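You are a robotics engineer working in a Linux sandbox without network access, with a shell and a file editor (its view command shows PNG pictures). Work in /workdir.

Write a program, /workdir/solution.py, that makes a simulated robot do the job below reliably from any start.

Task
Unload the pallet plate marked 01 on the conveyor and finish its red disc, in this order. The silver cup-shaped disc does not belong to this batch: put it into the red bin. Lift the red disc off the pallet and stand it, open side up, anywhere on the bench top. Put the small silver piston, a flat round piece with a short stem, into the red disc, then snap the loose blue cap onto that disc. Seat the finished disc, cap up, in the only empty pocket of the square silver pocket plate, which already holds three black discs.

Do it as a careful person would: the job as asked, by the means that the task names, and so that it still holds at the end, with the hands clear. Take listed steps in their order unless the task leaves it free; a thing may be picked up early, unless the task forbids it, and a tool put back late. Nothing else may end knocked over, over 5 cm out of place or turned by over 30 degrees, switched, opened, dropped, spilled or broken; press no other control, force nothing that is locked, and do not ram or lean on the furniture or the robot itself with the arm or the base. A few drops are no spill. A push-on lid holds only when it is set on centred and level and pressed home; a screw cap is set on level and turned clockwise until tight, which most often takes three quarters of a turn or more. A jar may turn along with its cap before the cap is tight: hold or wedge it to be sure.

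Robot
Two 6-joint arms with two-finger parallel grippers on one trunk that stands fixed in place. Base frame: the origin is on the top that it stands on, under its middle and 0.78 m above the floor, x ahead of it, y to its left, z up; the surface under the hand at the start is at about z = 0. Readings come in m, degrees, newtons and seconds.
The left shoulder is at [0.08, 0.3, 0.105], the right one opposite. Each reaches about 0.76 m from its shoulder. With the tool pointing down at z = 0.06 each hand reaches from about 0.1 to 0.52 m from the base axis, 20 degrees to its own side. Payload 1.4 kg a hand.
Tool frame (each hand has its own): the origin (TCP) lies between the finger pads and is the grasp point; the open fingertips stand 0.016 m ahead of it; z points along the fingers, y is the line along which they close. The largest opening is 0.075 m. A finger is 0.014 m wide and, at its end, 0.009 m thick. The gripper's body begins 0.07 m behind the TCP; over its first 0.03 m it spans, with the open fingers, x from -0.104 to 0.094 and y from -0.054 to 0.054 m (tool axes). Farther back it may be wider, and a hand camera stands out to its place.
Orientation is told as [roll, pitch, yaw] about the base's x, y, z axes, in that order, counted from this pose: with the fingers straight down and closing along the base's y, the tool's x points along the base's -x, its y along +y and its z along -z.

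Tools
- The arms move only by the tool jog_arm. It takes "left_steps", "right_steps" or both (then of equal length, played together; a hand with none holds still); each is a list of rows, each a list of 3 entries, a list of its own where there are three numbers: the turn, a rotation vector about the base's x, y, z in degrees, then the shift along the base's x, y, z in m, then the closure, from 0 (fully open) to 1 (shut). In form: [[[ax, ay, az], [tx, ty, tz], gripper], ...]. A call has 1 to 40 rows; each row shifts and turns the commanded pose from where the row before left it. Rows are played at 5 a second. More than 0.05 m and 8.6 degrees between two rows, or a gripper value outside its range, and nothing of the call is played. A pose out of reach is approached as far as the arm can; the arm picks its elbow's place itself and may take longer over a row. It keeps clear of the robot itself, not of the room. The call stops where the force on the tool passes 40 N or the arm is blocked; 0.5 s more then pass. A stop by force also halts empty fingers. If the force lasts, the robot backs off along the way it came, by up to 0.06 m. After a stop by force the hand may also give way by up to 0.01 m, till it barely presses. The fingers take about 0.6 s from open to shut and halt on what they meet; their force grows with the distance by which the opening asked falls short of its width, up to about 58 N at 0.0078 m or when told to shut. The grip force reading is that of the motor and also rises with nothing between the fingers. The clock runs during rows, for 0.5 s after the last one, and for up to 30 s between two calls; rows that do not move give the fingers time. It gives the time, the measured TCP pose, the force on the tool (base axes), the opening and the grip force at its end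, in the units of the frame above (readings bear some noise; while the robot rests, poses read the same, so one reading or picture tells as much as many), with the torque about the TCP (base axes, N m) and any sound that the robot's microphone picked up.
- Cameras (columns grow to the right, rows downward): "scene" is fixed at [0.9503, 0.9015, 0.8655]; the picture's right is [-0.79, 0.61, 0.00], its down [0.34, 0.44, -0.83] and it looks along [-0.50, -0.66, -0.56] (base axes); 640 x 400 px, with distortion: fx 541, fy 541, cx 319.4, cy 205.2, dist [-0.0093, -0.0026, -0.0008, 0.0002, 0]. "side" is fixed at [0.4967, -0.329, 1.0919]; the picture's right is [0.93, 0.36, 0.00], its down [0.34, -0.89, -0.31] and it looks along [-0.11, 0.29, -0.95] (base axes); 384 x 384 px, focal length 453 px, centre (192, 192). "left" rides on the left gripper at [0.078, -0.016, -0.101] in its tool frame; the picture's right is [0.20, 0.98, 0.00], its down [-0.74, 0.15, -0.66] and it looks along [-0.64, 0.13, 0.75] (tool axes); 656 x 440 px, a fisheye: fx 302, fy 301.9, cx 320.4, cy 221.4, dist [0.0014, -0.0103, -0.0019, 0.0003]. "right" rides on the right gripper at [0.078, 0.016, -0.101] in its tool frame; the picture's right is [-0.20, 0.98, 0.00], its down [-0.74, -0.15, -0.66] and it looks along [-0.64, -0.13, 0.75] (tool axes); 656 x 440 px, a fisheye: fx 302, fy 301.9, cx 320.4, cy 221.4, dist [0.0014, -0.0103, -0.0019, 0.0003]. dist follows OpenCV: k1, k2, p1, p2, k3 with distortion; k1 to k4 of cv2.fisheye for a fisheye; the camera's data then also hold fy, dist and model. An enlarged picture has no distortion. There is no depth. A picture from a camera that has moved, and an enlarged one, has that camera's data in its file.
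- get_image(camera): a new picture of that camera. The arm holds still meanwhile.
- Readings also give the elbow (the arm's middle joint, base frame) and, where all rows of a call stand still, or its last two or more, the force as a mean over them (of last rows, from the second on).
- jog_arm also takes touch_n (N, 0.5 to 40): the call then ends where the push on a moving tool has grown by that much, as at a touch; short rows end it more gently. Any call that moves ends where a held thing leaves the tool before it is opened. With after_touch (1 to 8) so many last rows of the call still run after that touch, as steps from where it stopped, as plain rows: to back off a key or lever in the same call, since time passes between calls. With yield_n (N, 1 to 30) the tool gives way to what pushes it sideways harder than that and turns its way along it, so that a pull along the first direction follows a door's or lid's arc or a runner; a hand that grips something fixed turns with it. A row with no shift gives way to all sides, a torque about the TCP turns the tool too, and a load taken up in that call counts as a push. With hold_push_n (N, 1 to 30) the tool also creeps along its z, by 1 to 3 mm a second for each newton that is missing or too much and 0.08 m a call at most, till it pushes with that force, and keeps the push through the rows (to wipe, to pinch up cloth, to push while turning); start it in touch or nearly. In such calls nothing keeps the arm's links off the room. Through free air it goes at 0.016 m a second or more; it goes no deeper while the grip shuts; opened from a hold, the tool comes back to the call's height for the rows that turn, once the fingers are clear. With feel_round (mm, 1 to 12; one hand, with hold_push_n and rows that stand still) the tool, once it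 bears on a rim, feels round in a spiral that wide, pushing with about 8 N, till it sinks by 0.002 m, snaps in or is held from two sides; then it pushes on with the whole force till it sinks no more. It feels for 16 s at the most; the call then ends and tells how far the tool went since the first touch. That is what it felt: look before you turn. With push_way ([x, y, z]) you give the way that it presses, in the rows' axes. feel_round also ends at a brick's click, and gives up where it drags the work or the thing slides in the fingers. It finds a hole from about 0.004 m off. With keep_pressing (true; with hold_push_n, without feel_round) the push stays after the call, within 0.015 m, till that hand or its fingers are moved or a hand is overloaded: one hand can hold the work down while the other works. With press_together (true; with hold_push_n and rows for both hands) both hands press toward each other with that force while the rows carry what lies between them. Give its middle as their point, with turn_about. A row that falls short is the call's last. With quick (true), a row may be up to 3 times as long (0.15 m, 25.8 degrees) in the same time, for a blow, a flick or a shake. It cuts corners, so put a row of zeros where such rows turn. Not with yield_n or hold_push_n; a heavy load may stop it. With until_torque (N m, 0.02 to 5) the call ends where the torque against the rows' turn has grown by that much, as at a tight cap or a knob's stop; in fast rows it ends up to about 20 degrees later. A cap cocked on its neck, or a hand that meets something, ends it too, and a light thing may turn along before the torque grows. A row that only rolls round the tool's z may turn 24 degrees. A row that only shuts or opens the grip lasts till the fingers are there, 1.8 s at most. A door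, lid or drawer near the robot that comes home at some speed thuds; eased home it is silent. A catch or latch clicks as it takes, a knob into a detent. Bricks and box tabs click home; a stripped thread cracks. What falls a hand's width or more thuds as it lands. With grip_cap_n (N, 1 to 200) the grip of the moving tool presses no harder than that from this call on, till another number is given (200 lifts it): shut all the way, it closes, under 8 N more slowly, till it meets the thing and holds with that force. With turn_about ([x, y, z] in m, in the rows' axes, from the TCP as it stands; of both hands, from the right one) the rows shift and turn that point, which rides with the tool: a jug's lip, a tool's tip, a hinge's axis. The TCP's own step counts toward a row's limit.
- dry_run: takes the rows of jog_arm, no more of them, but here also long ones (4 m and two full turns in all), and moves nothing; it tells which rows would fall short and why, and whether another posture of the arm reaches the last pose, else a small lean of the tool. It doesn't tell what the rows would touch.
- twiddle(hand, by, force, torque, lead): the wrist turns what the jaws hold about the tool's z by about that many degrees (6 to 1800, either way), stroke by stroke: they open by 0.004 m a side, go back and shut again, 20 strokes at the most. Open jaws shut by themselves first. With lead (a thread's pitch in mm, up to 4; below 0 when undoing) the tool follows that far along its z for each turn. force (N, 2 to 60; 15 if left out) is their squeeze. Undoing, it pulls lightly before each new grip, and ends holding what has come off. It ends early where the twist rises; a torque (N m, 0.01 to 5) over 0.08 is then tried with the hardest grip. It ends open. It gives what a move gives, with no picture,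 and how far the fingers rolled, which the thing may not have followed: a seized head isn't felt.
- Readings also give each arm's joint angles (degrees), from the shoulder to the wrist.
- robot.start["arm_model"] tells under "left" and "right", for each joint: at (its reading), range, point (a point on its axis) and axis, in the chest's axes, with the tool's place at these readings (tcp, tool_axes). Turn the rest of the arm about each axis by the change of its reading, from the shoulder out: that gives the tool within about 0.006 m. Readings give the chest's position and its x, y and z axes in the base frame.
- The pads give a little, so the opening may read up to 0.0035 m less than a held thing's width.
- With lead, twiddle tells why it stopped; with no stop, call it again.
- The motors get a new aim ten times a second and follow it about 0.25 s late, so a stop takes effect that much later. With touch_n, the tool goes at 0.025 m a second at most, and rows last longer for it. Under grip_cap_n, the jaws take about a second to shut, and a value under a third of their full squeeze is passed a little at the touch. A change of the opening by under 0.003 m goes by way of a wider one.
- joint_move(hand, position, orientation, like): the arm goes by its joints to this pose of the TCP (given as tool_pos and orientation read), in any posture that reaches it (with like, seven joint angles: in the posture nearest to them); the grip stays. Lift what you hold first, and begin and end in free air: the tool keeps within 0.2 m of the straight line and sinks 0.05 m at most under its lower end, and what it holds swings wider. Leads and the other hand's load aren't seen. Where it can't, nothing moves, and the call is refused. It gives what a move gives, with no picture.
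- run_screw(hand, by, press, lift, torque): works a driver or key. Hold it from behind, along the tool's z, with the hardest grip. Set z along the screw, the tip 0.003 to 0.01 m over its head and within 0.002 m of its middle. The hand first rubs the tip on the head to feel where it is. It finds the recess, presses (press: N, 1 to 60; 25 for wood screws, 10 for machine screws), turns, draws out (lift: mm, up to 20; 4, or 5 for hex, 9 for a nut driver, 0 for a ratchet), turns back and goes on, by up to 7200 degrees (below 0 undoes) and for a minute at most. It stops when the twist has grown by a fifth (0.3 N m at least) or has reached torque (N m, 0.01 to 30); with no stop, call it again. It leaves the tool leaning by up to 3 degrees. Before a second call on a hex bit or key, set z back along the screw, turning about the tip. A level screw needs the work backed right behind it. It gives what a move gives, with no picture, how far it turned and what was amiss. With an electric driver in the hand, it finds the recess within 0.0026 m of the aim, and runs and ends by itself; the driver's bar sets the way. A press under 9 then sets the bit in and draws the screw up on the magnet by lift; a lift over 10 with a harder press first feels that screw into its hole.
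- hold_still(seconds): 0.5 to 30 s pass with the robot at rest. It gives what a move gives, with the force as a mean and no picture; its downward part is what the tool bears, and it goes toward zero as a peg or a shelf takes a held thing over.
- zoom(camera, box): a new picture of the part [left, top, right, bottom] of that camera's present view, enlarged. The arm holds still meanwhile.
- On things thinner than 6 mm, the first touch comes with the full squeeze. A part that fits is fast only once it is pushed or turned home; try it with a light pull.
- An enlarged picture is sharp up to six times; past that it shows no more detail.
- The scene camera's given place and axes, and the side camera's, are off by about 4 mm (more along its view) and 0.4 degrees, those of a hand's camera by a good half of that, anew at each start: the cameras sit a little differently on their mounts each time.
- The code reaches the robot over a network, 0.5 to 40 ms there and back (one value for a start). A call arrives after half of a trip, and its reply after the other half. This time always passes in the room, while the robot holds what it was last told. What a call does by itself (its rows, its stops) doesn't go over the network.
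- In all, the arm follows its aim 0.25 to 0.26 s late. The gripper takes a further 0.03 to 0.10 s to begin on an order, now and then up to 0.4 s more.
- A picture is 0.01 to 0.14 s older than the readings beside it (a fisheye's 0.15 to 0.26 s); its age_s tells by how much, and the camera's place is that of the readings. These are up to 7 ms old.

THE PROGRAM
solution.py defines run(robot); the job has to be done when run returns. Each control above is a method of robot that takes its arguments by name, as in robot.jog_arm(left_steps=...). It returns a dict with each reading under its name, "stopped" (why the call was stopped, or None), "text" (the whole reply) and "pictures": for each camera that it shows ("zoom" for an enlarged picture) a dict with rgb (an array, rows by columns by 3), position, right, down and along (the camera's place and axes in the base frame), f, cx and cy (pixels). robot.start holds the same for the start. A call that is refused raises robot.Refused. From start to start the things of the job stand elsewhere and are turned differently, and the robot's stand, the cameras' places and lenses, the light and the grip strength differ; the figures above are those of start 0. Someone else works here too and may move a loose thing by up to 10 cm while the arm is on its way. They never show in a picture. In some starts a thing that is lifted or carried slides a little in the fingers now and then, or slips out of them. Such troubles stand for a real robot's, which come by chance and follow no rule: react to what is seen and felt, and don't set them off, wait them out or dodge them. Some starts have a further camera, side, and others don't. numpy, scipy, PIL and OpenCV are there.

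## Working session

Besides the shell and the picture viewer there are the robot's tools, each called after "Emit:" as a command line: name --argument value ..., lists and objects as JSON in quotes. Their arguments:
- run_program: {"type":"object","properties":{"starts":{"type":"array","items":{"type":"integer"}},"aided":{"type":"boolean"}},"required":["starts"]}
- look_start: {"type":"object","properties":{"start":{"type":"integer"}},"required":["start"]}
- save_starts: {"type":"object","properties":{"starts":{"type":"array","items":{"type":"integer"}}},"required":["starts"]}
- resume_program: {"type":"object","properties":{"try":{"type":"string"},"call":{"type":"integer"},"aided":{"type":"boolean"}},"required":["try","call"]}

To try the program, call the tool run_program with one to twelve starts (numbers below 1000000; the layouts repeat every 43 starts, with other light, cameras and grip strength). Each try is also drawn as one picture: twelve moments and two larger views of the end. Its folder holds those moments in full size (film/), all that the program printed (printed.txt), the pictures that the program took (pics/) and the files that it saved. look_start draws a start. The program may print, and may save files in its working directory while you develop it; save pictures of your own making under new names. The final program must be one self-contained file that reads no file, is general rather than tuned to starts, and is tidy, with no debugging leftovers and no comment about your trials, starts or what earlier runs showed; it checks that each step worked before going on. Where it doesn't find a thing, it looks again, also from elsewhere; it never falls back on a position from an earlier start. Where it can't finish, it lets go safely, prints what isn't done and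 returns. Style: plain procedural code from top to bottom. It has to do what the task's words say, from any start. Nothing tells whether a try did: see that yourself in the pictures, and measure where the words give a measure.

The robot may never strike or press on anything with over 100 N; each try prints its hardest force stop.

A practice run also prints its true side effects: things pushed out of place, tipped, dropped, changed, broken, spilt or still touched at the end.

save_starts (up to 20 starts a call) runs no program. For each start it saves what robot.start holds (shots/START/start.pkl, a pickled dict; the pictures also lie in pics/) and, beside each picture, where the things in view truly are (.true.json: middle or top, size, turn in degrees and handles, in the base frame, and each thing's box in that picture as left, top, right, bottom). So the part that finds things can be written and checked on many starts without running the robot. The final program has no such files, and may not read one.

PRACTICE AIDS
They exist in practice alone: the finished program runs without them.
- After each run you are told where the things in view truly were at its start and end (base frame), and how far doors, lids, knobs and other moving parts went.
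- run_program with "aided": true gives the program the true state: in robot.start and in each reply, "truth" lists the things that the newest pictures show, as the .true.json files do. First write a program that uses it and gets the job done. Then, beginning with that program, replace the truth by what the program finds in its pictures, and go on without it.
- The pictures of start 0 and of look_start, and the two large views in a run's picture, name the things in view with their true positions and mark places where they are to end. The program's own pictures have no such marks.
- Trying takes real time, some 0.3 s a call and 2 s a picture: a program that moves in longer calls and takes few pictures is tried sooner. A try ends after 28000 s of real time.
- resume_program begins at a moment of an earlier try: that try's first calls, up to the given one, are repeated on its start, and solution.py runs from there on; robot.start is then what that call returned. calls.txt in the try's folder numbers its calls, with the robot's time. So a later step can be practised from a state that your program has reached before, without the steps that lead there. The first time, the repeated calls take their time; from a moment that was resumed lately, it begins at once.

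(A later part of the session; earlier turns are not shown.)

Emit:
run_program --starts '[110,111,112,124,125,127,128,129]' --aided true

```text
start 110: the program ran to its end; ended at 321 s after 211 calls; force stops 0; side effects: none; picture: runs/051_start110/film.png
truly, at the start (base frame, m): disc middle [0.564, -0.065, 0.161], turned 0.0 degrees; rejects bin middle [0.343, -0.265, 0.025], turned -52.0 degrees; disc middle [0.564, 0.061, 0.161], turned 0.0 degrees; work bench top [0.225, 0.35, 0.0], turned 0.0 degrees; piston middle [0.301, 0.234, 0.008], turned -63.0 degrees; silver plate second pocket top [0.463, 0.073, 0.008], turned 0.0 degrees; conveyor stop button middle [0.432, 0.349, 0.06], slid to -0.0 (shut 0.0, open 0.004); emergency stop middle [0.49, 0.349, 0.081], slid to 0.0 (shut 0.0, open 0.008); conveyor start button middle [0.432, 0.388, 0.06], slid to -0.0 (shut 0.0, open 0.004); belt speed dial middle [0.441, 0.435, 0.064], turned to 0.0 degrees (shut -45.0, open 45.0); destination switch middle [0.443, 0.503, 0.064], turned to -45.0 degrees (shut -45.0, open 45.0); cap middle [0.366, -0.12, 0.004], turned 0.0 degrees; main switch middle [0.496, 0.503, 0.064], turned to 90.0 degrees (shut 0.0, open 90.0); parts scale middle [0.588, -0.4, 0.009], turned 0.0 degrees; disc tray middle [0.265, 0.5, 0.008], turned 0.0 degrees; cap middle [0.529, 0.073, 0.031], turned 0.0 degrees
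truly, at the end (base frame, m): disc middle [0.338, -0.267, 0.016], turned -30.0 degrees; rejects bin middle [0.343, -0.265, 0.025], turned -52.0 degrees; disc middle [0.462, 0.074, 0.021], turned 30.0 degrees; work bench top [0.225, 0.35, 0.0], turned 0.0 degrees; piston middle [0.462, 0.074, 0.021], turned -69.0 degrees; silver plate second pocket top [0.463, 0.073, 0.008], turned 0.0 degrees; disc tray middle [0.265, 0.5, 0.008], turned 0.0 degrees; belt speed dial middle [0.441, 0.435, 0.064], turned to 0.0 degrees (shut -45.0, open 45.0); conveyor start button middle [0.432, 0.388, 0.06], slid to -0.0 (shut 0.0, open 0.004); destination switch middle [0.443, 0.503, 0.064], turned to -45.0 degrees (shut -45.0, open 45.0); conveyor stop button middle [0.432, 0.349, 0.06], slid to -0.0 (shut 0.0, open 0.004); pallet gate middle [0.471, 0.6, 0.135], slid to 0.0 (shut 0.0, open 0.024); emergency stop middle [0.49, 0.349, 0.081], slid to 0.0 (shut 0.0, open 0.008); main switch middle [0.496, 0.503, 0.064], turned to 90.0 degrees (shut 0.0, open 90.0); measure button middle [0.336, 0.71, 0.027], slid to -0.0 (shut 0.0, open 0.004); parts scale middle [0.588, -0.4, 0.009], turned 0.0 degrees
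truly, parts that move: conveyor stop button slides from 0 (shut) to 4 (open) mm: -0 at the start, -0 to -0 on the way, -0 at the end; emergency stop slides from 0 (shut) to 8 (open) mm: 0 at the start, 0 to 0 on the way, 0 at the end; conveyor start button slides from 0 (shut) to 4 (open) mm: -0 at the start, -0 to -0 on the way, -0 at the end; belt speed dial turns from -45 (shut) to 45 (open) degrees: 0 at the start, 0 to 0 on the way, 0 at the end; destination switch turns from -45 (shut) to 45 (open) degrees: -45 at the start, -45 to -45 on the way, -45 at the end; main switch turns from 0 (shut) to 90 (open) degrees: 90 at the start, 90 to 90 on the way, 90 at the end; parts scale tare button slides from 0 (shut) to 2 (open) mm: -0 at the start, -0 to -0 on the way, -0 at the end; pallet gate slides from 0 (shut) to 24 (open) mm: 0 at the start, 0 to 0 on the way, 0 at the end

start 111: the program ran to its end; ended at 317 s after 218 calls; force stops 0; side effects: none; picture: runs/051_start111/film.png
truly, at the start (base frame, m): disc middle [0.564, -0.015, 0.161], turned 0.0 degrees; rejects bin middle [0.318, -0.359, 0.025], turned 178.0 degrees; disc middle [0.564, 0.111, 0.161], turned 0.0 degrees; work bench top [0.225, 0.4, 0.0], turned 0.0 degrees; piston middle [0.357, 0.055, 0.008], turned -21.0 degrees; silver plate second pocket top [0.347, -0.021, 0.008], turned 0.0 degrees; conveyor stop button middle [0.432, 0.399, 0.06], slid to -0.0 (shut 0.0, open 0.004); emergency stop middle [0.49, 0.399, 0.081], slid to 0.0 (shut 0.0, open 0.008); conveyor start button middle [0.432, 0.438, 0.06], slid to -0.0 (shut 0.0, open 0.004); belt speed dial middle [0.441, 0.485, 0.064], turned to 0.0 degrees (shut -45.0, open 45.0); cap middle [0.25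, -0.214, 0.004], turned 0.0 degrees; parts scale middle [0.588, -0.35, 0.009], turned 0.0 degrees; disc middle [0.413, -0.087, 0.019], turned 0.0 degrees; disc middle [0.347, -0.087, 0.019], turned 0.0 degrees; destination switch middle [0.443, 0.553, 0.064], turned to -45.0 degrees (shut -45.0, open 45.0); pocket plate middle [0.38, -0.054, 0.008], turned 0.0 degrees
truly, at the end (base frame, m): disc middle [0.307, -0.353, 0.016], turned -43.0 degrees; rejects bin middle [0.318, -0.359, 0.025], turned 178.0 degrees; disc middle [0.346, -0.022, 0.021], turned -55.0 degrees; work bench top [0.225, 0.4, 0.0], turned 0.0 degrees; piston middle [0.346, -0.022, 0.021], turned -56.0 degrees; silver plate second pocket top [0.347, -0.021, 0.008], turned 0.0 degrees; disc tray middle [0.265, 0.55, 0.008], turned 0.0 degrees; conveyor start button middle [0.432, 0.438, 0.06], slid to -0.0 (shut 0.0, open 0.004); conveyor stop button middle [0.432, 0.399, 0.06], slid to -0.0 (shut 0.0, open 0.004); belt speed dial middle [0.441, 0.485, 0.064], turned to 0.0 degrees (shut -45.0, open 45.0); destination switch middle [0.443, 0.553, 0.064], turned to -45.0 degrees (shut -45.0, open 45.0); emergency stop middle [0.49, 0.399, 0.081], slid to 0.0 (shut 0.0, open 0.008); main switch middle [0.496, 0.553, 0.064], turned to 90.0 degrees (shut 0.0, open 90.0); pallet gate middle [0.471, 0.65, 0.135], slid to 0.0 (shut 0.0, open 0.024); measure button middle [0.336, 0.76, 0.027], slid to -0.0 (shut 0.0, open 0.004); disc middle [0.347, -0.087, 0.019], turned 0.0 degrees
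truly, parts that move: conveyor stop button slides from 0 (shut) to 4 (open) mm: -0 at the start, -0 to -0 on the way, -0 at the end; emergency stop slides from 0 (shut) to 8 (open) mm: 0 at the start, 0 to 0 on the way, 0 at the end; conveyor start button slides from 0 (shut) to 4 (open) mm: -0 at the start, -0 to -0 on the way, -0 at the end; belt speed dial turns from -45 (shut) to 45 (open) degrees: 0 at the start, 0 to 0 on the way, 0 at the end; destination switch turns from -45 (shut) to 45 (open) degrees: -45 at the start, -45 to -45 on the way, -45 at the end; parts scale tare button slides from 0 (shut) to 2 (open) mm: -0 at the start, -0 to -0 on the way, -0 at the end; main switch turns from 0 (shut) to 90 (open) degrees: 90 at the start, 90 to 90 on the way, 90 at the end; pallet gate slides from 0 (shut) to 24 (open) mm: 0 at the start, 0 to 0 on the way, 0 at the end

start 112: the program ran to its end; ended at 306 s after 211 calls; force stops 0; side effects: none; picture: runs/051_start112/film.png
truly, at the start (base frame, m): disc middle [0.564, -0.065, 0.161], turned 0.0 degrees; rejects bin middle [0.465, -0.227, 0.025], turned -169.0 degrees; disc middle [0.564, 0.061, 0.161], turned 0.0 degrees; work bench top [0.225, 0.35, 0.0], turned 0.0 degrees; piston middle [0.278, 0.121, 0.008], turned 153.0 degrees; silver plate second pocket top [0.347, 0.041, 0.008], turned 0.0 degrees; conveyor stop button middle [0.432, 0.349, 0.06], slid to -0.0 (shut 0.0, open 0.004); emergency stop middle [0.49, 0.349, 0.081], slid to 0.0 (shut 0.0, open 0.008); conveyor start button middle [0.432, 0.388, 0.06], slid to -0.0 (shut 0.0, open 0.004); belt speed dial middle [0.441, 0.435, 0.064], turned to 0.0 degrees (shut -45.0, open 45.0); destination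 switch middle [0.443, 0.503, 0.064], turned to -45.0 degrees (shut -45.0, open 45.0); main switch middle [0.496, 0.503, 0.064], turned to 90.0 degrees (shut 0.0, open 90.0); cap middle [0.25, -0.152, 0.004], turned 0.0 degrees; parts scale middle [0.588, -0.4, 0.009], turned 0.0 degrees; disc tray middle [0.265, 0.5, 0.008], turned 0.0 degrees; cap middle [0.413, 0.041, 0.031], turned 0.0 degrees
truly, at the end (base frame, m): disc middle [0.454, -0.238, 0.016], turned -32.0 degrees; rejects bin middle [0.463, -0.228, 0.025], turned -169.0 degrees; disc middle [0.346, 0.04, 0.021], turned 6.0 degrees; work bench top [0.225, 0.35, 0.0], turned 0.0 degrees; piston middle [0.346, 0.04, 0.021], turned 156.0 degrees; silver plate second pocket top [0.347, 0.041, 0.008], turned 0.0 degrees; disc tray middle [0.265, 0.5, 0.008], turned 0.0 degrees; conveyor stop button middle [0.432, 0.349, 0.06], slid to -0.0 (shut 0.0, open 0.004); pallet gate middle [0.471, 0.6, 0.135], slid to 0.0 (shut 0.0, open 0.024); emergency stop middle [0.49, 0.349, 0.081], slid to 0.0 (shut 0.0, open 0.008); main switch middle [0.496, 0.503, 0.064], turned to 90.0 degrees (shut 0.0, open 90.0); parts scale middle [0.588, -0.4, 0.009], turned 0.0 degrees
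truly, parts that move: conveyor stop button slides from 0 (shut) to 4 (open) mm: -0 at the start, -0 to -0 on the way, -0 at the end; emergency stop slides from 0 (shut) to 8 (open) mm: 0 at the start, 0 to 0 on the way, 0 at the end; conveyor start button slides from 0 (shut) to 4 (open) mm: -0 at the start, -0 to -0 on the way, -0 at the end; belt speed dial turns from -45 (shut) to 45 (open) degrees: 0 at the start, 0 to 0 on the way, 0 at the end; destination switch turns from -45 (shut) to 45 (open) degrees: -45 at the start, -45 to -45 on the way, -45 at the end; main switch turns from 0 (shut) to 90 (open) degrees: 90 at the start, 90 to 90 on the way, 90 at the end; pallet gate slides from 0 (shut) to 24 (open) mm: 0 at the start, 0 to 0 on the way, 0 at the end; measure button slides from 0 (shut) to 4 (open) mm: -0 at the start, -0 to -0 on the way, -0 at the end

start 124: the program ran to its end; ended at 293 s after 213 calls; force stops 0; side effects: none; picture: runs/051_start124/film.png
truly, at the start (base frame, m): disc middle [0.564, -0.115, 0.161], turned 0.0 degrees; rejects bin middle [0.456, -0.079, 0.025], turned 122.0 degrees; disc middle [0.564, 0.011, 0.161], turned 0.0 degrees; work bench top [0.225, 0.3, 0.0], turned 0.0 degrees; piston middle [0.238, 0.316, 0.008], turned 145.0 degrees; silver plate second pocket top [0.347, 0.166, 0.008], turned 0.0 degrees; conveyor stop button middle [0.432, 0.299, 0.06], slid to -0.0 (shut 0.0, open 0.004); conveyor start button middle [0.432, 0.338, 0.06], slid to -0.0 (shut 0.0, open 0.004); emergency stop middle [0.49, 0.299, 0.081], slid to 0.0 (shut 0.0, open 0.008); belt speed dial middle [0.441, 0.385, 0.064], turned to 0.0 degrees (shut -45.0, open 45.0); cap middle [0.413, 0.166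, 0.031], turned 0.0 degrees; disc middle [0.413, 0.166, 0.019], turned 0.0 degrees; destination switch middle [0.443, 0.453, 0.064], turned to -45.0 degrees (shut -45.0, open 45.0); main switch middle [0.496, 0.453, 0.064], turned to 90.0 degrees (shut 0.0, open 90.0); pocket plate middle [0.38, 0.133, 0.008], turned 0.0 degrees; disc middle [0.413, 0.1, 0.019], turned 0.0 degrees
truly, at the end (base frame, m): disc middle [0.459, -0.097, 0.016], turned 68.0 degrees; rejects bin middle [0.456, -0.079, 0.025], turned 122.0 degrees; disc middle [0.345, 0.167, 0.021], turned 50.0 degrees; work bench top [0.225, 0.3, 0.0], turned 0.0 degrees; piston middle [0.344, 0.167, 0.021], turned 80.0 degrees; silver plate second pocket top [0.346, 0.166, 0.008], turned 0.0 degrees; disc tray middle [0.265, 0.45, 0.008], turned 0.0 degrees; destination switch middle [0.443, 0.453, 0.064], turned to -45.0 degrees (shut -45.0, open 45.0); belt speed dial middle [0.441, 0.385, 0.064], turned to 0.0 degrees (shut -45.0, open 45.0); conveyor start button middle [0.432, 0.338, 0.06], slid to -0.0 (shut 0.0, open 0.004); pallet gate middle [0.471, 0.55, 0.135], slid to 0.0 (shut 0.0, open 0.024); conveyor stop button middle [0.432, 0.299, 0.06], slid to -0.0 (shut 0.0, open 0.004); measure button middle [0.336, 0.66, 0.027], slid to -0.0 (shut 0.0, open 0.004); main switch middle [0.496, 0.453, 0.064], turned to 90.0 degrees (shut 0.0, open 90.0); emergency stop middle [0.49, 0.299, 0.081], slid to 0.0 (shut 0.0, open 0.008); cap middle [0.345, 0.167, 0.033], turned 32.0 degrees
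truly, parts that move: conveyor stop button slides from 0 (shut) to 4 (open) mm: -0 at the start, -0 to -0 on the way, -0 at the end; conveyor start button slides from 0 (shut) to 4 (open) mm: -0 at the start, -0 to -0 on the way, -0 at the end; emergency stop slides from 0 (shut) to 8 (open) mm: 0 at the start, 0 to 0 on the way, 0 at the end; belt speed dial turns from -45 (shut) to 45 (open) degrees: 0 at the start, 0 to 0 on the way, 0 at the end; destination switch turns from -45 (shut) to 45 (open) degrees: -45 at the start, -45 to -45 on the way, -45 at the end; main switch turns from 0 (shut) to 90 (open) degrees: 90 at the start, 90 to 90 on the way, 90 at the end; pallet gate slides from 0 (shut) to 24 (open) mm: 0 at the start, 0 to 0 on the way, 0 at the end; measure button slides from 0 (shut) to 4 (open) mm: -0 at the start, -0 to -0 on the way, -0 at the end

start 125: the program ran to its end; ended at 232 s after 520 calls; force stops 0; side effects: none; picture: runs/051_start125/film.png
truly, at the start (base frame, m): disc middle [0.564, -0.015, 0.161], turned 0.0 degrees; rejects bin middle [0.39, -0.117, 0.025], turned 22.0 degrees; disc middle [0.564, 0.111, 0.161], turned 0.0 degrees; work bench top [0.225, 0.4, 0.0], turned 0.0 degrees; piston middle [0.131, 0.204, 0.008], turned -79.0 degrees; silver plate second pocket top [0.31, 0.123, 0.008], turned 0.0 degrees; conveyor stop button middle [0.432, 0.399, 0.06], slid to -0.0 (shut 0.0, open 0.004); emergency stop middle [0.49, 0.399, 0.081], slid to 0.0 (shut 0.0, open 0.008); conveyor start button middle [0.432, 0.438, 0.06], slid to -0.0 (shut 0.0, open 0.004); cap middle [0.376, 0.123, 0.031], turned 0.0 degrees; belt speed dial middle [0.441, 0.485, 0.064], turned to 0.0 degrees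 (shut -45.0, open 45.0); disc middle [0.376, 0.123, 0.019], turned 0.0 degrees; parts scale middle [0.588, -0.35, 0.009], turned 0.0 degrees; pocket plate middle [0.343, 0.09, 0.008], turned 0.0 degrees; disc middle [0.376, 0.057, 0.019], turned 0.0 degrees; destination switch middle [0.443, 0.553, 0.064], turned to -45.0 degrees (shut -45.0, open 45.0)
truly, at the end (base frame, m): disc middle [0.386, -0.114, 0.016], turned -4.0 degrees; rejects bin middle [0.39, -0.117, 0.025], turned 22.0 degrees; disc middle [0.198, 0.024, 0.013], turned -40.0 degrees; work bench top [0.225, 0.4, 0.0], turned 0.0 degrees; piston middle [0.131, 0.204, 0.008], turned -79.0 degrees; silver plate second pocket top [0.31, 0.123, 0.008], turned 0.0 degrees; disc tray middle [0.265, 0.55, 0.008], turned 0.0 degrees; conveyor start button middle [0.432, 0.438, 0.06], slid to -0.0 (shut 0.0, open 0.004); conveyor stop button middle [0.432, 0.399, 0.06], slid to -0.0 (shut 0.0, open 0.004); belt speed dial middle [0.441, 0.485, 0.064], turned to 0.0 degrees (shut -45.0, open 45.0); destination switch middle [0.443, 0.553, 0.064], turned to -45.0 degrees (shut -45.0, open 45.0); emergency stop middle [0.49, 0.399, 0.081], slid to 0.0 (shut 0.0, open 0.008); main switch middle [0.496, 0.553, 0.064], turned to 90.0 degrees (shut 0.0, open 90.0); pallet gate middle [0.471, 0.65, 0.135], slid to 0.0 (shut 0.0, open 0.024); measure button middle [0.336, 0.76, 0.027], slid to -0.0 (shut 0.0, open 0.004); cap middle [0.376, 0.123, 0.031], turned 0.0 degrees
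truly, parts that move: conveyor stop button slides from 0 (shut) to 4 (open) mm: -0 at the start, -0 to -0 on the way, -0 at the end; emergency stop slides from 0 (shut) to 8 (open) mm: 0 at the start, 0 to 0 on the way, 0 at the end; conveyor start button slides from 0 (shut) to 4 (open) mm: -0 at the start, -0 to -0 on the way, -0 at the end; belt speed dial turns from -45 (shut) to 45 (open) degrees: 0 at the start, 0 to 0 on the way, 0 at the end; destination switch turns from -45 (shut) to 45 (open) degrees: -45 at the start, -45 to -45 on the way, -45 at the end; parts scale tare button slides from 0 (shut) to 2 (open) mm: -0 at the start, -0 to -0 on the way, -0 at the end; main switch turns from 0 (shut) to 90 (open) degrees: 90 at the start, 90 to 90 on the way, 90 at the end; pallet gate slides from 0 (shut) to 24 (open) mm: 0 at the start, 0 to 0 on the way, 0 at the end
Not done: put the piston into the red disc
Not done: snap the loose cap onto the red disc
Not done: seat the finished disc in the empty pocket

start 127: the program ran to its end; ended at 306 s after 211 calls; force stops 0; side effects: none; picture: runs/051_start127/film.png
truly, at the start (base frame, m): disc middle [0.564, -0.015, 0.161], turned 0.0 degrees; rejects bin middle [0.404, -0.256, 0.025], turned -100.0 degrees; disc middle [0.564, 0.111, 0.161], turned 0.0 degrees; work bench top [0.225, 0.4, 0.0], turned 0.0 degrees; piston middle [0.338, 0.16, 0.008], turned -121.0 degrees; silver plate second pocket top [0.496, 0.123, 0.008], turned 0.0 degrees; conveyor stop button middle [0.432, 0.399, 0.06], slid to -0.0 (shut 0.0, open 0.004); emergency stop middle [0.49, 0.399, 0.081], slid to 0.0 (shut 0.0, open 0.008); conveyor start button middle [0.432, 0.438, 0.06],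 slid to -0.0 (shut 0.0, open 0.004); belt speed dial middle [0.441, 0.485, 0.064], turned to 0.0 degrees (shut -45.0, open 45.0); parts scale middle [0.588, -0.35, 0.009], turned 0.0 degrees; cap middle [0.562, 0.123, 0.031], turned 0.0 degrees; cap middle [0.399, -0.07, 0.004], turned 0.0 degrees; disc middle [0.562, 0.123, 0.019], turned 0.0 degrees; destination switch middle [0.443, 0.553, 0.064], turned to -45.0 degrees (shut -45.0, open 45.0); pocket plate middle [0.529, 0.09, 0.008], turned 0.0 degrees
truly, at the end (base frame, m): disc middle [0.382, -0.262, 0.016], turned -20.0 degrees; rejects bin middle [0.404, -0.256, 0.025], turned -100.0 degrees; disc middle [0.493, 0.124, 0.021], turned -12.0 degrees; work bench top [0.225, 0.4, 0.0], turned 0.0 degrees; piston middle [0.493, 0.124, 0.021], turned -72.0 degrees; silver plate second pocket top [0.495, 0.123, 0.008], turned 0.0 degrees; disc tray middle [0.265, 0.55, 0.008], turned 0.0 degrees; conveyor start button middle [0.432, 0.438, 0.06], slid to -0.0 (shut 0.0, open 0.004); conveyor stop button middle [0.432, 0.399, 0.06], slid to -0.0 (shut 0.0, open 0.004); belt speed dial middle [0.441, 0.485, 0.064], turned to 0.0 degrees (shut -45.0, open 45.0); destination switch middle [0.443, 0.553, 0.064], turned to -45.0 degrees (shut -45.0, open 45.0); emergency stop middle [0.49, 0.399, 0.081], slid to 0.0 (shut 0.0, open 0.008); main switch middle [0.496, 0.553, 0.064], turned to 90.0 degrees (shut 0.0, open 90.0); pallet gate middle [0.471, 0.65, 0.135], slid to 0.0 (shut 0.0, open 0.024); parts scale middle [0.588, -0.35, 0.009], turned 0.0 degrees; cap middle [0.493, 0.124, 0.033], turned 12.0 degrees
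truly, parts that move: conveyor stop button slides from 0 (shut) to 4 (open) mm: -0 at the start, -0 to -0 on the way, -0 at the end; emergency stop slides from 0 (shut) to 8 (open) mm: 0 at the start, 0 to 0 on the way, 0 at the end; conveyor start button slides from 0 (shut) to 4 (open) mm: -0 at the start, -0 to -0 on the way, -0 at the end; belt speed dial turns from -45 (shut) to 45 (open) degrees: 0 at the start, 0 to 0 on the way, 0 at the end; destination switch turns from -45 (shut) to 45 (open) degrees: -45 at the start, -45 to -45 on the way, -45 at the end; main switch turns from 0 (shut) to 90 (open) degrees: 90 at the start, 90 to 90 on the way, 90 at the end; pallet gate slides from 0 (shut) to 24 (open) mm: 0 at the start, 0 to 0 on the way, 0 at the end; measure button slides from 0 (shut) to 4 (open) mm: -0 at the start, -0 to -0 on the way, -0 at the end

start 128: the program ran to its end; ended at 317 s after 223 calls; force stops 0; side effects: none; picture: runs/051_start128/film.png
truly, at the start (base frame, m): disc middle [0.514, -0.015, 0.161], turned 0.0 degrees; rejects bin middle [0.194, -0.168, 0.025], turned 20.0 degrees; disc middle [0.514, 0.111, 0.161], turned 0.0 degrees; work bench top [0.175, 0.4, 0.0], turned 0.0 degrees; piston middle [0.225, 0.159, 0.008], turned 88.0 degrees; silver plate second pocket top [0.297, 0.174, 0.008], turned 0.0 degrees; emergency stop middle [0.44, 0.399, 0.081], slid to 0.0 (shut 0.0, open 0.008); conveyor stop button middle [0.382, 0.399, 0.06], slid to -0.0 (shut 0.0, open 0.004); conveyor start button middle [0.382, 0.438, 0.06], slid to -0.0 (shut 0.0, open 0.004); cap middle [0.363, 0.174, 0.031], turned 0.0 degrees; disc middle [0.363, 0.174, 0.019], turned 0.0 degrees; parts scale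 middle [0.538, -0.35, 0.009], turned 0.0 degrees; belt speed dial middle [0.391, 0.485, 0.064], turned to 0.0 degrees (shut -45.0, open 45.0); pocket plate middle [0.33, 0.141, 0.008], turned 0.0 degrees; disc middle [0.363, 0.108, 0.019], turned 0.0 degrees; disc middle [0.297, 0.108, 0.019], turned 0.0 degrees
truly, at the end (base frame, m): disc middle [0.194, -0.171, 0.016], turned -25.0 degrees; rejects bin middle [0.194, -0.168, 0.025], turned 20.0 degrees; disc middle [0.296, 0.175, 0.021], turned 5.0 degrees; work bench top [0.175, 0.4, 0.0], turned 0.0 degrees; piston middle [0.296, 0.175, 0.021], turned 91.0 degrees; silver plate second pocket top [0.297, 0.174, 0.008], turned 0.0 degrees; conveyor start button middle [0.382, 0.438, 0.06], slid to -0.0 (shut 0.0, open 0.004); conveyor stop button middle [0.382, 0.399, 0.06], slid to -0.0 (shut 0.0, open 0.004); belt speed dial middle [0.391, 0.485, 0.064], turned to 0.0 degrees (shut -45.0, open 45.0); disc tray middle [0.215, 0.55, 0.008], turned 0.0 degrees; destination switch middle [0.393, 0.553, 0.064], turned to -45.0 degrees (shut -45.0, open 45.0); emergency stop middle [0.44, 0.399, 0.081], slid to 0.0 (shut 0.0, open 0.008); main switch middle [0.446, 0.553, 0.064], turned to 90.0 degrees (shut 0.0, open 90.0); pallet gate middle [0.421, 0.65, 0.135], slid to 0.0 (shut 0.0, open 0.024); cap middle [0.296, 0.175, 0.033], turned 38.0 degrees; cap middle [0.363, 0.174, 0.031], turned 0.0 degrees
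truly, parts that move: emergency stop slides from 0 (shut) to 8 (open) mm: 0 at the start, 0 to 0 on the way, 0 at the end; conveyor stop button slides from 0 (shut) to 4 (open) mm: -0 at the start, -0 to -0 on the way, -0 at the end; conveyor start button slides from 0 (shut) to 4 (open) mm: -0 at the start, -0 to -0 on the way, -0 at the end; belt speed dial turns from -45 (shut) to 45 (open) degrees: 0 at the start, 0 to 0 on the way, 0 at the end; parts scale tare button slides from 0 (shut) to 2 (open) mm: -0 at the start, -0 to -0 on the way, -0 at the end; destination switch turns from -45 (shut) to 45 (open) degrees: -45 at the start, -45 to -45 on the way, -45 at the end; main switch turns from 0 (shut) to 90 (open) degrees: 90 at the start, 90 to 90 on the way, 90 at the end; pallet gate slides from 0 (shut) to 24 (open) mm: 0 at the start, 0 to 0 on the way, 0 at the end

start 129: the program ran to its end; ended at 296 s after 204 calls; force stops 0; side effects: none; picture: runs/051_start129/film.png
truly, at the start (base frame, m): disc middle [0.564, -0.015, 0.161], turned 0.0 degrees; rejects bin middle [0.306, -0.375, 0.025], turned 162.0 degrees; disc middle [0.564, 0.111, 0.161], turned 0.0 degrees; work bench top [0.225, 0.4, 0.0], turned 0.0 degrees; piston middle [0.416, 0.05, 0.008], turned 5.0 degrees; silver plate second pocket top [0.347, -0.049, 0.008], turned 0.0 degrees; conveyor stop button middle [0.432, 0.399, 0.06], slid to -0.0 (shut 0.0, open 0.004); emergency stop middle [0.49, 0.399, 0.081], slid to 0.0 (shut 0.0, open 0.008); conveyor start button middle [0.432, 0.438, 0.06], slid to -0.0 (shut 0.0, open 0.004); belt speed dial middle [0.441, 0.485, 0.064], turned to 0.0 degrees (shut -45.0, open 45.0); cap middle [0.25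, -0.242, 0.004], turned 0.0 degrees; disc middle [0.413, -0.115, 0.019], turned 0.0 degrees; disc middle [0.347, -0.115, 0.019], turned 0.0 degrees; parts scale middle [0.588, -0.35, 0.009], turned 0.0 degrees; pocket plate middle [0.38, -0.082, 0.008], turned 0.0 degrees; destination switch middle [0.443, 0.553, 0.064], turned to -45.0 degrees (shut -45.0, open 45.0)
truly, at the end (base frame, m): disc middle [0.283, -0.369, 0.016], turned -47.0 degrees; rejects bin middle [0.306, -0.375, 0.025], turned 162.0 degrees; disc middle [0.346, -0.05, 0.021], turned -62.0 degrees; work bench top [0.225, 0.4, 0.0], turned 0.0 degrees; piston middle [0.346, -0.051, 0.021], turned -35.0 degrees; silver plate second pocket top [0.347, -0.049, 0.008], turned 0.0 degrees; disc tray middle [0.265, 0.55, 0.008], turned 0.0 degrees; conveyor start button middle [0.432, 0.438, 0.06], slid to -0.0 (shut 0.0, open 0.004); conveyor stop button middle [0.432, 0.399, 0.06], slid to -0.0 (shut 0.0, open 0.004); emergency stop middle [0.49, 0.399, 0.081], slid to 0.0 (shut 0.0, open 0.008); disc middle [0.347, -0.115, 0.019], turned 0.0 degrees; disc middle [0.413, -0.115, 0.019], turned 0.0 degrees; parts scale middle [0.588, -0.35, 0.009], turned 0.0 degrees; pocket plate middle [0.38, -0.082, 0.008], turned 0.0 degrees; cap middle [0.346, -0.05, 0.033], turned 39.0 degrees
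truly, parts that move: conveyor stop button slides from 0 (shut) to 4 (open) mm: -0 at the start, -0 to -0 on the way, -0 at the end; emergency stop slides from 0 (shut) to 8 (open) mm: 0 at the start, 0 to 0 on the way, 0 at the end; conveyor start button slides from 0 (shut) to 4 (open) mm: -0 at the start, -0 to -0 on the way, -0 at the end; belt speed dial turns from -45 (shut) to 45 (open) degrees: 0 at the start, 0 to 0 on the way, 0 at the end; destination switch turns from -45 (shut) to 45 (open) degrees: -45 at the start, -45 to -45 on the way, -45 at the end; main switch turns from 0 (shut) to 90 (open) degrees: 90 at the start, 90 to 90 on the way, 90 at the end; pallet gate slides from 0 (shut) to 24 (open) mm: 0 at the start, 0 to 0 on the way, 0 at the end; measure button slides from 0 (shut) to 4 (open) mm: -0 at the start, -0 to -0 on the way, -0 at the end
```

```bash
cd /workdir; python dev/sum.py 051; cut -c1-220 runs/051_start125/out.txt | head -120
```

```text
051_start110 12:DISCARD 44:STAND down 71:INSERT 82:BUMP-piston 84:INSERT tip7 133:SNAP cap2.3F pressT 175:SEAT pk[0.3,0.8,2.1]3.704 | 211 calls 623s
051_start111 12:DISCARD 36:risk0.8 43:STAND down 67:INSERT tip5 tip5 131:SNAP cap5.6F pressT 179:SEAT pk[2.2,1.6,1.2]4.5 | 218 calls 608s
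051_start112 13:DISCARD 46:STAND down 69:INSERT tip5 tip5 129:SNAP cap5.7F pressT 174:SEAT pk[1.4,2.6,0.7]4.5 | 211 calls 615s
051_start124 13:DISCARD 34:risk1.4 37:risk0.9 45:STAND down 70:INSERT blk blk blk blk 94:risk8.1 tip10 122:SNAP cap4.3F pressT 172:SEAT pk[-2.5,1.4,5.0]4.5 | 213 calls 569s
051_start125 20:DISCARD 45:risk1.1 52:STAND down 75:INSERT blk blk blk blk blk blk blk blk blk blk 98:risk5.6 blk blk 108:risk7.8 blk blk blk blk 113:risk7.0 117:risk6.2 123:reach 125:reach 126:reach 126:BUMP-piston 128:INSERT blk blk blk blk blk blk blk blk blk blk blk blk blk blk blk blk blk blk blk blk blk blk blk blk blk blk blk blk blk blk blk blk blk blk blk blk 191:risk10.7 blk blk blk blk blk blk blk blk blk blk blk blk blk blk blk blk blk blk blk blk blk blk blk blk blk 220:INSERT blk blk blk blk blk blk blk blk blk blk blk blk blk blk blk blk blk blk blk blk blk blk blk blk blk blk blk blk blk blk blk blk blk blk blk blk blk blk blk blk blk blk blk blk blk blk blk blk blk blk 295:INSERT blk blk blk blk blk blk blk blk blk blk blk blk blk blk blk blk blk blk blk blk blk blk blk blk blk blk blk blk blk blk blk blk blk blk blk blk blk blk blk blk blk blk blk blk blk blk blk blk blk blk 370:INSERT blk blk blk blk blk blk blk blk blk blk blk blk blk blk blk blk blk blk blk blk blk blk blk blk blk blk blk blk blk blk blk blk blk blk blk blk blk blk blk blk blk blk blk blk blk blk blk blk blk blk 445:INSERT blk blk blk blk blk blk blk blk blk blk blk blk blk blk blk blk blk blk blk blk blk blk blk blk blk blk blk blk blk blk blk blk blk blk blk blk blk blk blk blk blk blk blk blk blk blk blk blk blk blk | 520 calls 540s
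051_start127 12:DISCARD 36:risk0.8 43:STAND down 68:INSERT tip5 tip5 128:SNAP cap3.5F pressT 175:SEAT pk[-0.4,1.4,2.3]3.795 | 211 calls 569s
051_start128 14:DISCARD 46:STAND down 69:INSERT 79:BUMP-piston 81:INSERT tip8 145:SNAP cap4.9F pressT 184:SEAT pk[2.2,-1.4,2.3]4.064 | 223 calls 629s
051_start129 11:DISCARD 35:risk1.0 42:STAND down 69:INSERT tip9 118:SNAP cap7.4T 165:SEAT pk[3.2,1.4,0.6]3.682 | 204 calls 532s
2 confirm left red disc on the pallet None [(0.44, [598.0, 140.0, 121.0])]
3    fit l red disc on the pallet 0.943 [575.1, 144.2, 127.7] ax [2.6, -3.5] d [-23.0, 3.9, 6.6] err [11, 33, -21] 0
3      -> [584.3, 131.6, 149.8] offset [0.0, -0.8, 0.0, -0.8, -2.4, 0.1, -0.0]
3 confirm left bin None []
3    among 0.53
3 confirm left pocket None [(0.77, [327.0, 135.0, 8.0])]
4    fit l pocket 0.926 [322.0, 137.5, 15.2] ax [0.2, -0.7] d [-5.1, 3.0, 7.2] err [12, 14, 7] None
4    empty [-0.05, -0.01, 0.0]
4      -> [326.0, 136.5, 10.1] offset [0.0, -0.8, 0.0, -0.8, -2.4, 0.1, -0.0]
4 confirm left cap None [(0.91, [237.0, -68.0, -5.0]), (0.22, [380.0, 141.0, 39.0])]
5    fit l cap 0.922 [234.4, -60.8, 2.1] ax [0.7, 0.3] d [-2.2, 6.9, 6.9] err [21, 9, 2] 0
5      -> [237.1, -60.6, 0.2] offset [0.0, -0.6, 0.0, -0.5, -2.9, 0.4, -0.2]
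5 confirm left piston None [(0.6, [572.0, 42.0, 0.0]), (0.51, [573.0, -13.0, 0.0])]
6    fit l piston 0.295 [410.5, 91.7, 98.9] ax [17.4, 1.9] d [-161.4, 50.2, 98.9] err [280, -112, 99] 0
7    fit l piston 0.205 [402.7, 63.8, 102.9] ax [20.3, 3.3] d [-170.7, 76.5, 102.9] err [272, -140, 103] 0
8 confirm right bin None [(0.98, [405.0, -126.0, 0.0])]
8 confirm right piston None [(0.55, [546.0, -297.0, 0.0])]
9    fit r piston 0.193 [606.8, -289.1, -43.9] ax [-1.9, -1.4] d [61.1, 7.7, -43.9] err [476, -493, -44] 0
11 confirm left piston None [(0.62, [562.0, 34.0, 0.0]), (0.51, [554.0, -11.0, 0.0])]
12    fit l piston 0.33 [630.1, -5.3, -51.0] ax [-2.6, 0.8] d [68.3, -39.6, -51.0] err [499, -209, -51] 0
13    fit l piston 0.0 [556.1, -11.5, 3.9] ax [0.0, 0.0] d [2.4, -0.5, 3.9] err [425, -216, 4] 0
14 confirm right piston None []
16 confirm left piston None [(0.65, [559.0, 32.0, 0.0]), (0.59, [634.0, 114.0, 0.0]), (0.53, [557.0, 349.0, 0.0])]
17    fit l piston 0.307 [526.5, 48.4, 23.8] ax [7.6, 7.4] d [-32.6, 16.5, 23.8] err [395, -156, 24] 0
18    fit l piston 0.0 [692.3, 92.4, -32.4] ax [0.0, 0.0] d [58.2, -22.0, -32.4] err [561, -112, -32] 0
19 confirm right piston None [(0.66, [131.0, 277.0, 0.0]), (0.53, [564.0, 2.0, 0.0]), (0.51, [26.0, 278.0, 0.0])]
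20    fit r piston 0.795 [128.2, 233.3, 27.3] ax [-0.5, -3.5] d [-2.6, -43.9, 27.3] err [-3, 29, 27] 0
20      -> [125.4, 214.8, 1.2] offset [0.0, 0.8, 0.0, 0.9, 1.4, 1.0, -0.1]
20 ===== discard_silver_disc
22 plan left 40 [0] 0.26 0.11 
24 confirm left red disc on the pallet [584.3, 131.6, 149.8] [(0.92, [578.0, 116.0, 147.0])]
25    fit l red disc on the pallet 0.977 [576.7, 116.9, 147.1] ax [1.2, 0.1] d [-0.8, 0.7, 0.3] err [13, 6, -2] 0
25      -> [579.4, 116.3, 148.9] offset [0.0, -0.7, 0.0, -0.4, -3.4, 0.4, -0.7]
26 plan left 40 [0] 0.26 0.11 
26 confirm left silver disc on the pallet None [(0.52, [583.0, -10.0, 149.0]), (0.33, [684.0, 46.0, 149.0]), (0.3, [690.0, 177.0, 149.0])]
27    fit l silver disc on the pallet 0.896 [579.1, -6.8, 151.4] ax [0.7, 0.1] d [-4.2, 2.8, 2.5] err [15, 8, 2] 0
27      -> [579.0, -6.5, 149.7] offset [0.0, -0.6, 0.0, -0.4, -3.4, 0.4, -0.9]
28 plan left 50 [0] 0.331 0.121 
30 confirm left red disc on the pallet [579.4, 116.3, 148.9] [(0.96, [580.0, 118.0, 147.0])]
31    fit l red disc on the pallet 0.977 [578.4, 119.4, 148.2] ax [0.8, 0.0] d [-2.0, 1.0, 0.7] err [14, 8, -1] 0
31      -> [580.9, 118.6, 149.1] offset [0.0, -0.5, 0.0, -0.4, -3.7, 0.4, -1.1]
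31 confirm left silver disc on the pallet [579.0, -6.5, 149.7] [(0.51, [583.0, -7.0, 149.0]), (0.21, [543.0, 1.0, 149.0])]
32    fit l silver disc on the pallet 0.575 [590.4, -12.1, 144.1] ax [0.1, 1.8] d [7.5, -4.7, -5.0] err [26, 3, -5] 0
33    fit l silver disc on the pallet 0.313 [532.3, 15.1, 158.5] ax [-0.7, 1.3] d [-10.2, 14.4, 9.4] err [-32, 30, 10] 0
34    fit l silver disc on the pallet 0.731 [581.6, -6.7, 150.2] ax [-0.3, 0.4] d [2.6, -0.2, 0.5] err [18, 8, 1] 0
34      -> [581.2, -6.3, 149.3] offset [0.0, -0.4, 0.0, -0.4, -3.7, 0.5, -1.1]
35 plan left 50 [0] 0.331 0.121 
37    fit l silver disc on the pallet 0.828 [582.9, -10.7, 150.4] ax [-0.8, 0.6] d [1.8, -4.4, 1.1] err [19, 4, 1] 0
37      -> [582.7, -10.5, 149.2] offset [0.0, -0.4, 0.0, -0.4, -3.6, 0.5, -1.1]
39 gripped silver disc 0.039 [16.7, -0.0, 22.0]
42 plan left 30 [0] 0.4 0.31 
44 confirm left bin [404.7, -125.6, 0.0] [(0.94, [410.0, -115.0, 0.0])]
45 plan left 30 [15] 1.106 1.016 
48 confirm left bin [410.2, -114.6, 0.0] [(0.96, [411.0, -114.0, 0.0])]
52 ===== stand_red_disc
53 plan left 40 [0] 0.26 0.11 
55 confirm left red disc on the pallet [580.9, 118.6, 149.1] [(0.93, [582.0, 117.0, 146.0])]
56    fit l red disc on the pallet 0.989 [581.1, 117.6, 146.2] ax [0.6, -0.3] d [-0.6, 0.9, 0.6] err [17, 7, -3] 0
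56      -> [583.7, 116.6, 148.4] offset [0.0, -0.3, 0.0, -0.5, -4.0, 0.4, -1.1]
57 plan left 40 [0] 0.261 0.111 
59    fit l red disc on the pallet 1.0 [583.5, 114.4, 150.2] ax [0.1, -0.3] d [-0.1, -2.2, 1.8] err [20, 3, 1] 0
59      -> [584.1, 113.8, 149.3] offset [0.0, -0.2, 0.0, -0.5, -4.1, 0.4, -1.0]
61 gripped red disc 0.038 [14.6, -0.0, 25.0]
64 spot [176.0, 40.0, 0.0]
67 spot [216.0, 28.0, 0.0]
69    fit l held red disc 0.745 [199.2, 55.9, 78.1] ax [0.6, 1.4] d [2.5, -5.3, 0.4] err [21, -1, 5] 2
71       # stopped in row 18 (left hand): the force on the tool changed by as much as was asked; the commanded pose now lies on the row's line, as far along as the tool got
71 set down [219.3, 21.6, 0.6]
74    fit l red disc 1.0 [219.7, 19.7, 4.0] ax [0.1, 0.3] d [3.7, -8.3, 4.0] err [22, -4, 4] 0
74      -> [217.6, 23.9, 0.5] offset [0.0, -0.7, 0.0, 0.6, -4.3, 0.5, -1.0]
75 ===== insert_piston
76       # left hand would fall short: row 6, 7, 8 (row 6: the arm would meet the robot's body; short by 0.013 m and 0.0 degrees; no clear posture reaches the last pose from here; it does with the tool turned by [-5.0, 3
77 plan left 5 [60, 0] 3.163 3.04 BLOCKED
79       # right hand would fall short: row 11 (row 11: the arm would meet the other arm; short by 0.02 m and 0.0 degrees; no clear posture reaches the last pose from here; it does with the tool turned by [-6.0, 13.0, 5.
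80 plan right 25 [-15, 0] 3.149 2.996 BLOCKED
81       # left hand would fall short: row 8, 9, 10 (row 8: the arm would meet the robot's body; short by 0.007 m and 0.0 degrees; no clear posture reaches the last pose from here)
82 plan left 15 [-45, 0] 4.148 4.085 BLOCKED
83       # left hand would fall short: row 8, 9, 10 (row 8: the arm would meet the robot's body; short by 0.007 m and 0.0 degrees; no clear posture reaches the last pose from here; it does with the tool turned by [4.0, 3
84 plan left 10 [45, 0] 4.42 4.327 BLOCKED
85       # right hand would fall short: row 12 (row 12: the arm would meet the other arm; short by 0.031 m and 0.0 degrees; no clear posture reaches the last pose from here; it does with the tool turned by [6.0, 13.0, 5.
86 plan right 25 [30, 0] 4.494 4.34 BLOCKED
87       # left hand would fall short: row 10, 11, 12 (row 10: the arm would meet the robot's body; short by 0.015 m and 0.0 degrees; no clear posture reaches the last pose from here)
88 plan left 5 [75, 0] 4.864 4.74 BLOCKED
89       # right hand would fall short: row 13 (row 13: the arm would meet the robot's body; short by 0.004 m and 0.0 degrees; no clear posture reaches the last pose from here; it does with the tool turned by [-1.0, 13.0
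90 plan right 35 [60, 15] 4.75 4.488 BLOCKED
91       # right hand would fall short: row 9, 10, 11, 12 (row 9: the arm would meet the robot's body; short by 0.025 m and 0.0 degrees; no clear posture reaches the last pose from here; it does with the tool turned by [
92 plan right 35 [-30, 15] 4.777 4.516 BLOCKED
93       # left hand would fall short: row 10, 11, 12 (row 10: the arm would meet the robot's body; short by 0.018 m and 0.0 degrees; no clear posture reaches the last pose from here)
94 plan left 10 [-75, 0] 5.457 5.363 BLOCKED
95       # left hand would fall short: row 10 (row 10: the arm would meet the robot's body; short by 0.078 m and 0.0 degrees; no clear posture reaches the last pose from here)
96 plan left 20 [-30, 0] 5.565 5.472 BLOCKED
98 plan right 35 [0, 15] 5.631 5.37 
100 confirm right piston [125.4, 214.8, 1.2] [(0.84, [120.0, 220.0, 0.0])]
101    fit r piston 0.909 [119.3, 215.5, 2.8] ax [1.0, -0.8] d [-1.1, -4.8, 2.8] err [-12, 12, 3] 0
101      -> [117.9, 216.2, 0.1] offset [0.0, 1.2, 0.0, 1.0, 1.2, 0.7, -0.2]
103       # left hand would fall short: row 10 (row 10: the arm would meet the robot's body; short by 0.08 m and 0.0 degrees; no clear posture reaches the last pose from here)
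104 plan left 20 [30, 0] 7.293 7.199 BLOCKED
105       # left hand would fall short: row 8, 9, 10 (row 8: the arm would meet the robot's body; short by 0.013 m and 0.0 degrees; no clear posture reaches the last pose from here)
106 plan left 5 [-45, 0] 7.605 7.481 BLOCKED
108 plan right 35 [15, 15] 7.846 7.584 
109       # left hand would fall short: row 9 (row 9: the arm would meet the robot's body; short by 0.063 m and 0.0 degrees; no clear posture reaches the last pose from here)
109 plan left -10 [0] 4.318 4.168 BLOCKED
110       # left hand would fall short: row 9, 10, 11 (row 9: the arm would meet the robot's body; short by 0.009 m and 0.0 degrees; another posture of the arm reaches the last pose)
110 plan left -10 [45] 5.119 4.969 BLOCKED
111       # left hand would fall short: row 10 (row 10: the arm would meet the robot's body; short by 0.072 m and 0.0 degrees; no clear posture reaches the last pose from here)
111 plan left -10 [-15] 5.945 5.795 BLOCKED
112       # right hand would fall short: row 10, 11, 12 (row 10: the arm would meet the robot's body; short by 0.061 m and 0.0 degrees; no clear posture reaches the last pose from here)
112 plan right 50 [-15] 6.406 6.196 BLOCKED
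113 plan right 50 [15] 7.025 6.815 
115 confirm right piston [117.9, 216.2, 0.1] [(0.72, [117.0, 225.0, 0.0])]
116    fit r piston 0.977 [116.9, 215.8, 3.6] ax [1.0, -1.0] d [0.1, -8.9, 3.6] err [-14, 12, 4] 0
116      -> [115.4, 211.7, 0.6] offset [0.0, 1.1, 0.0, 1.2, 1.8, 0.6, -0.1]
117 plan right 50 [15] 6.211 6.001 
120    fit r piston 0.989 [115.6, 211.1, 0.4] ax [1.3, -0.1] d [0.2, -0.6, -0.2] err [-15, 7, 0] 0
120      -> [116.1, 211.3, 0.0] offset [0.0, 1.2, 0.0, 1.2, 1.7, 0.7, -0.2]
123       # right hand out of reach, approached as far as the arm can: row 4 (row 4: the arm would meet the robot's body; short by 0.005 m and 0.0 degrees)
124    fit r piston 0.875 [117.2, 210.1, -0.5] ax [1.1, -0.5] d [1.1, -1.3, -0.5] err [-14, 6, 0] 0
124      -> [117.5, 210.3, -0.1] offset [0.0, 1.1, 0.0, 1.1, 1.7, 0.7, -0.3]
125       # right hand out of reach, approached as far as the arm can: row 1 (row 1: the arm would meet the robot's body; short by 0.009 m and 0.0 degrees)
126       # right hand out of reach, approached as far as the arm can: row 1 (row 1: the arm would meet the robot's body; short by 0.011 m and 0.0 degrees)
```

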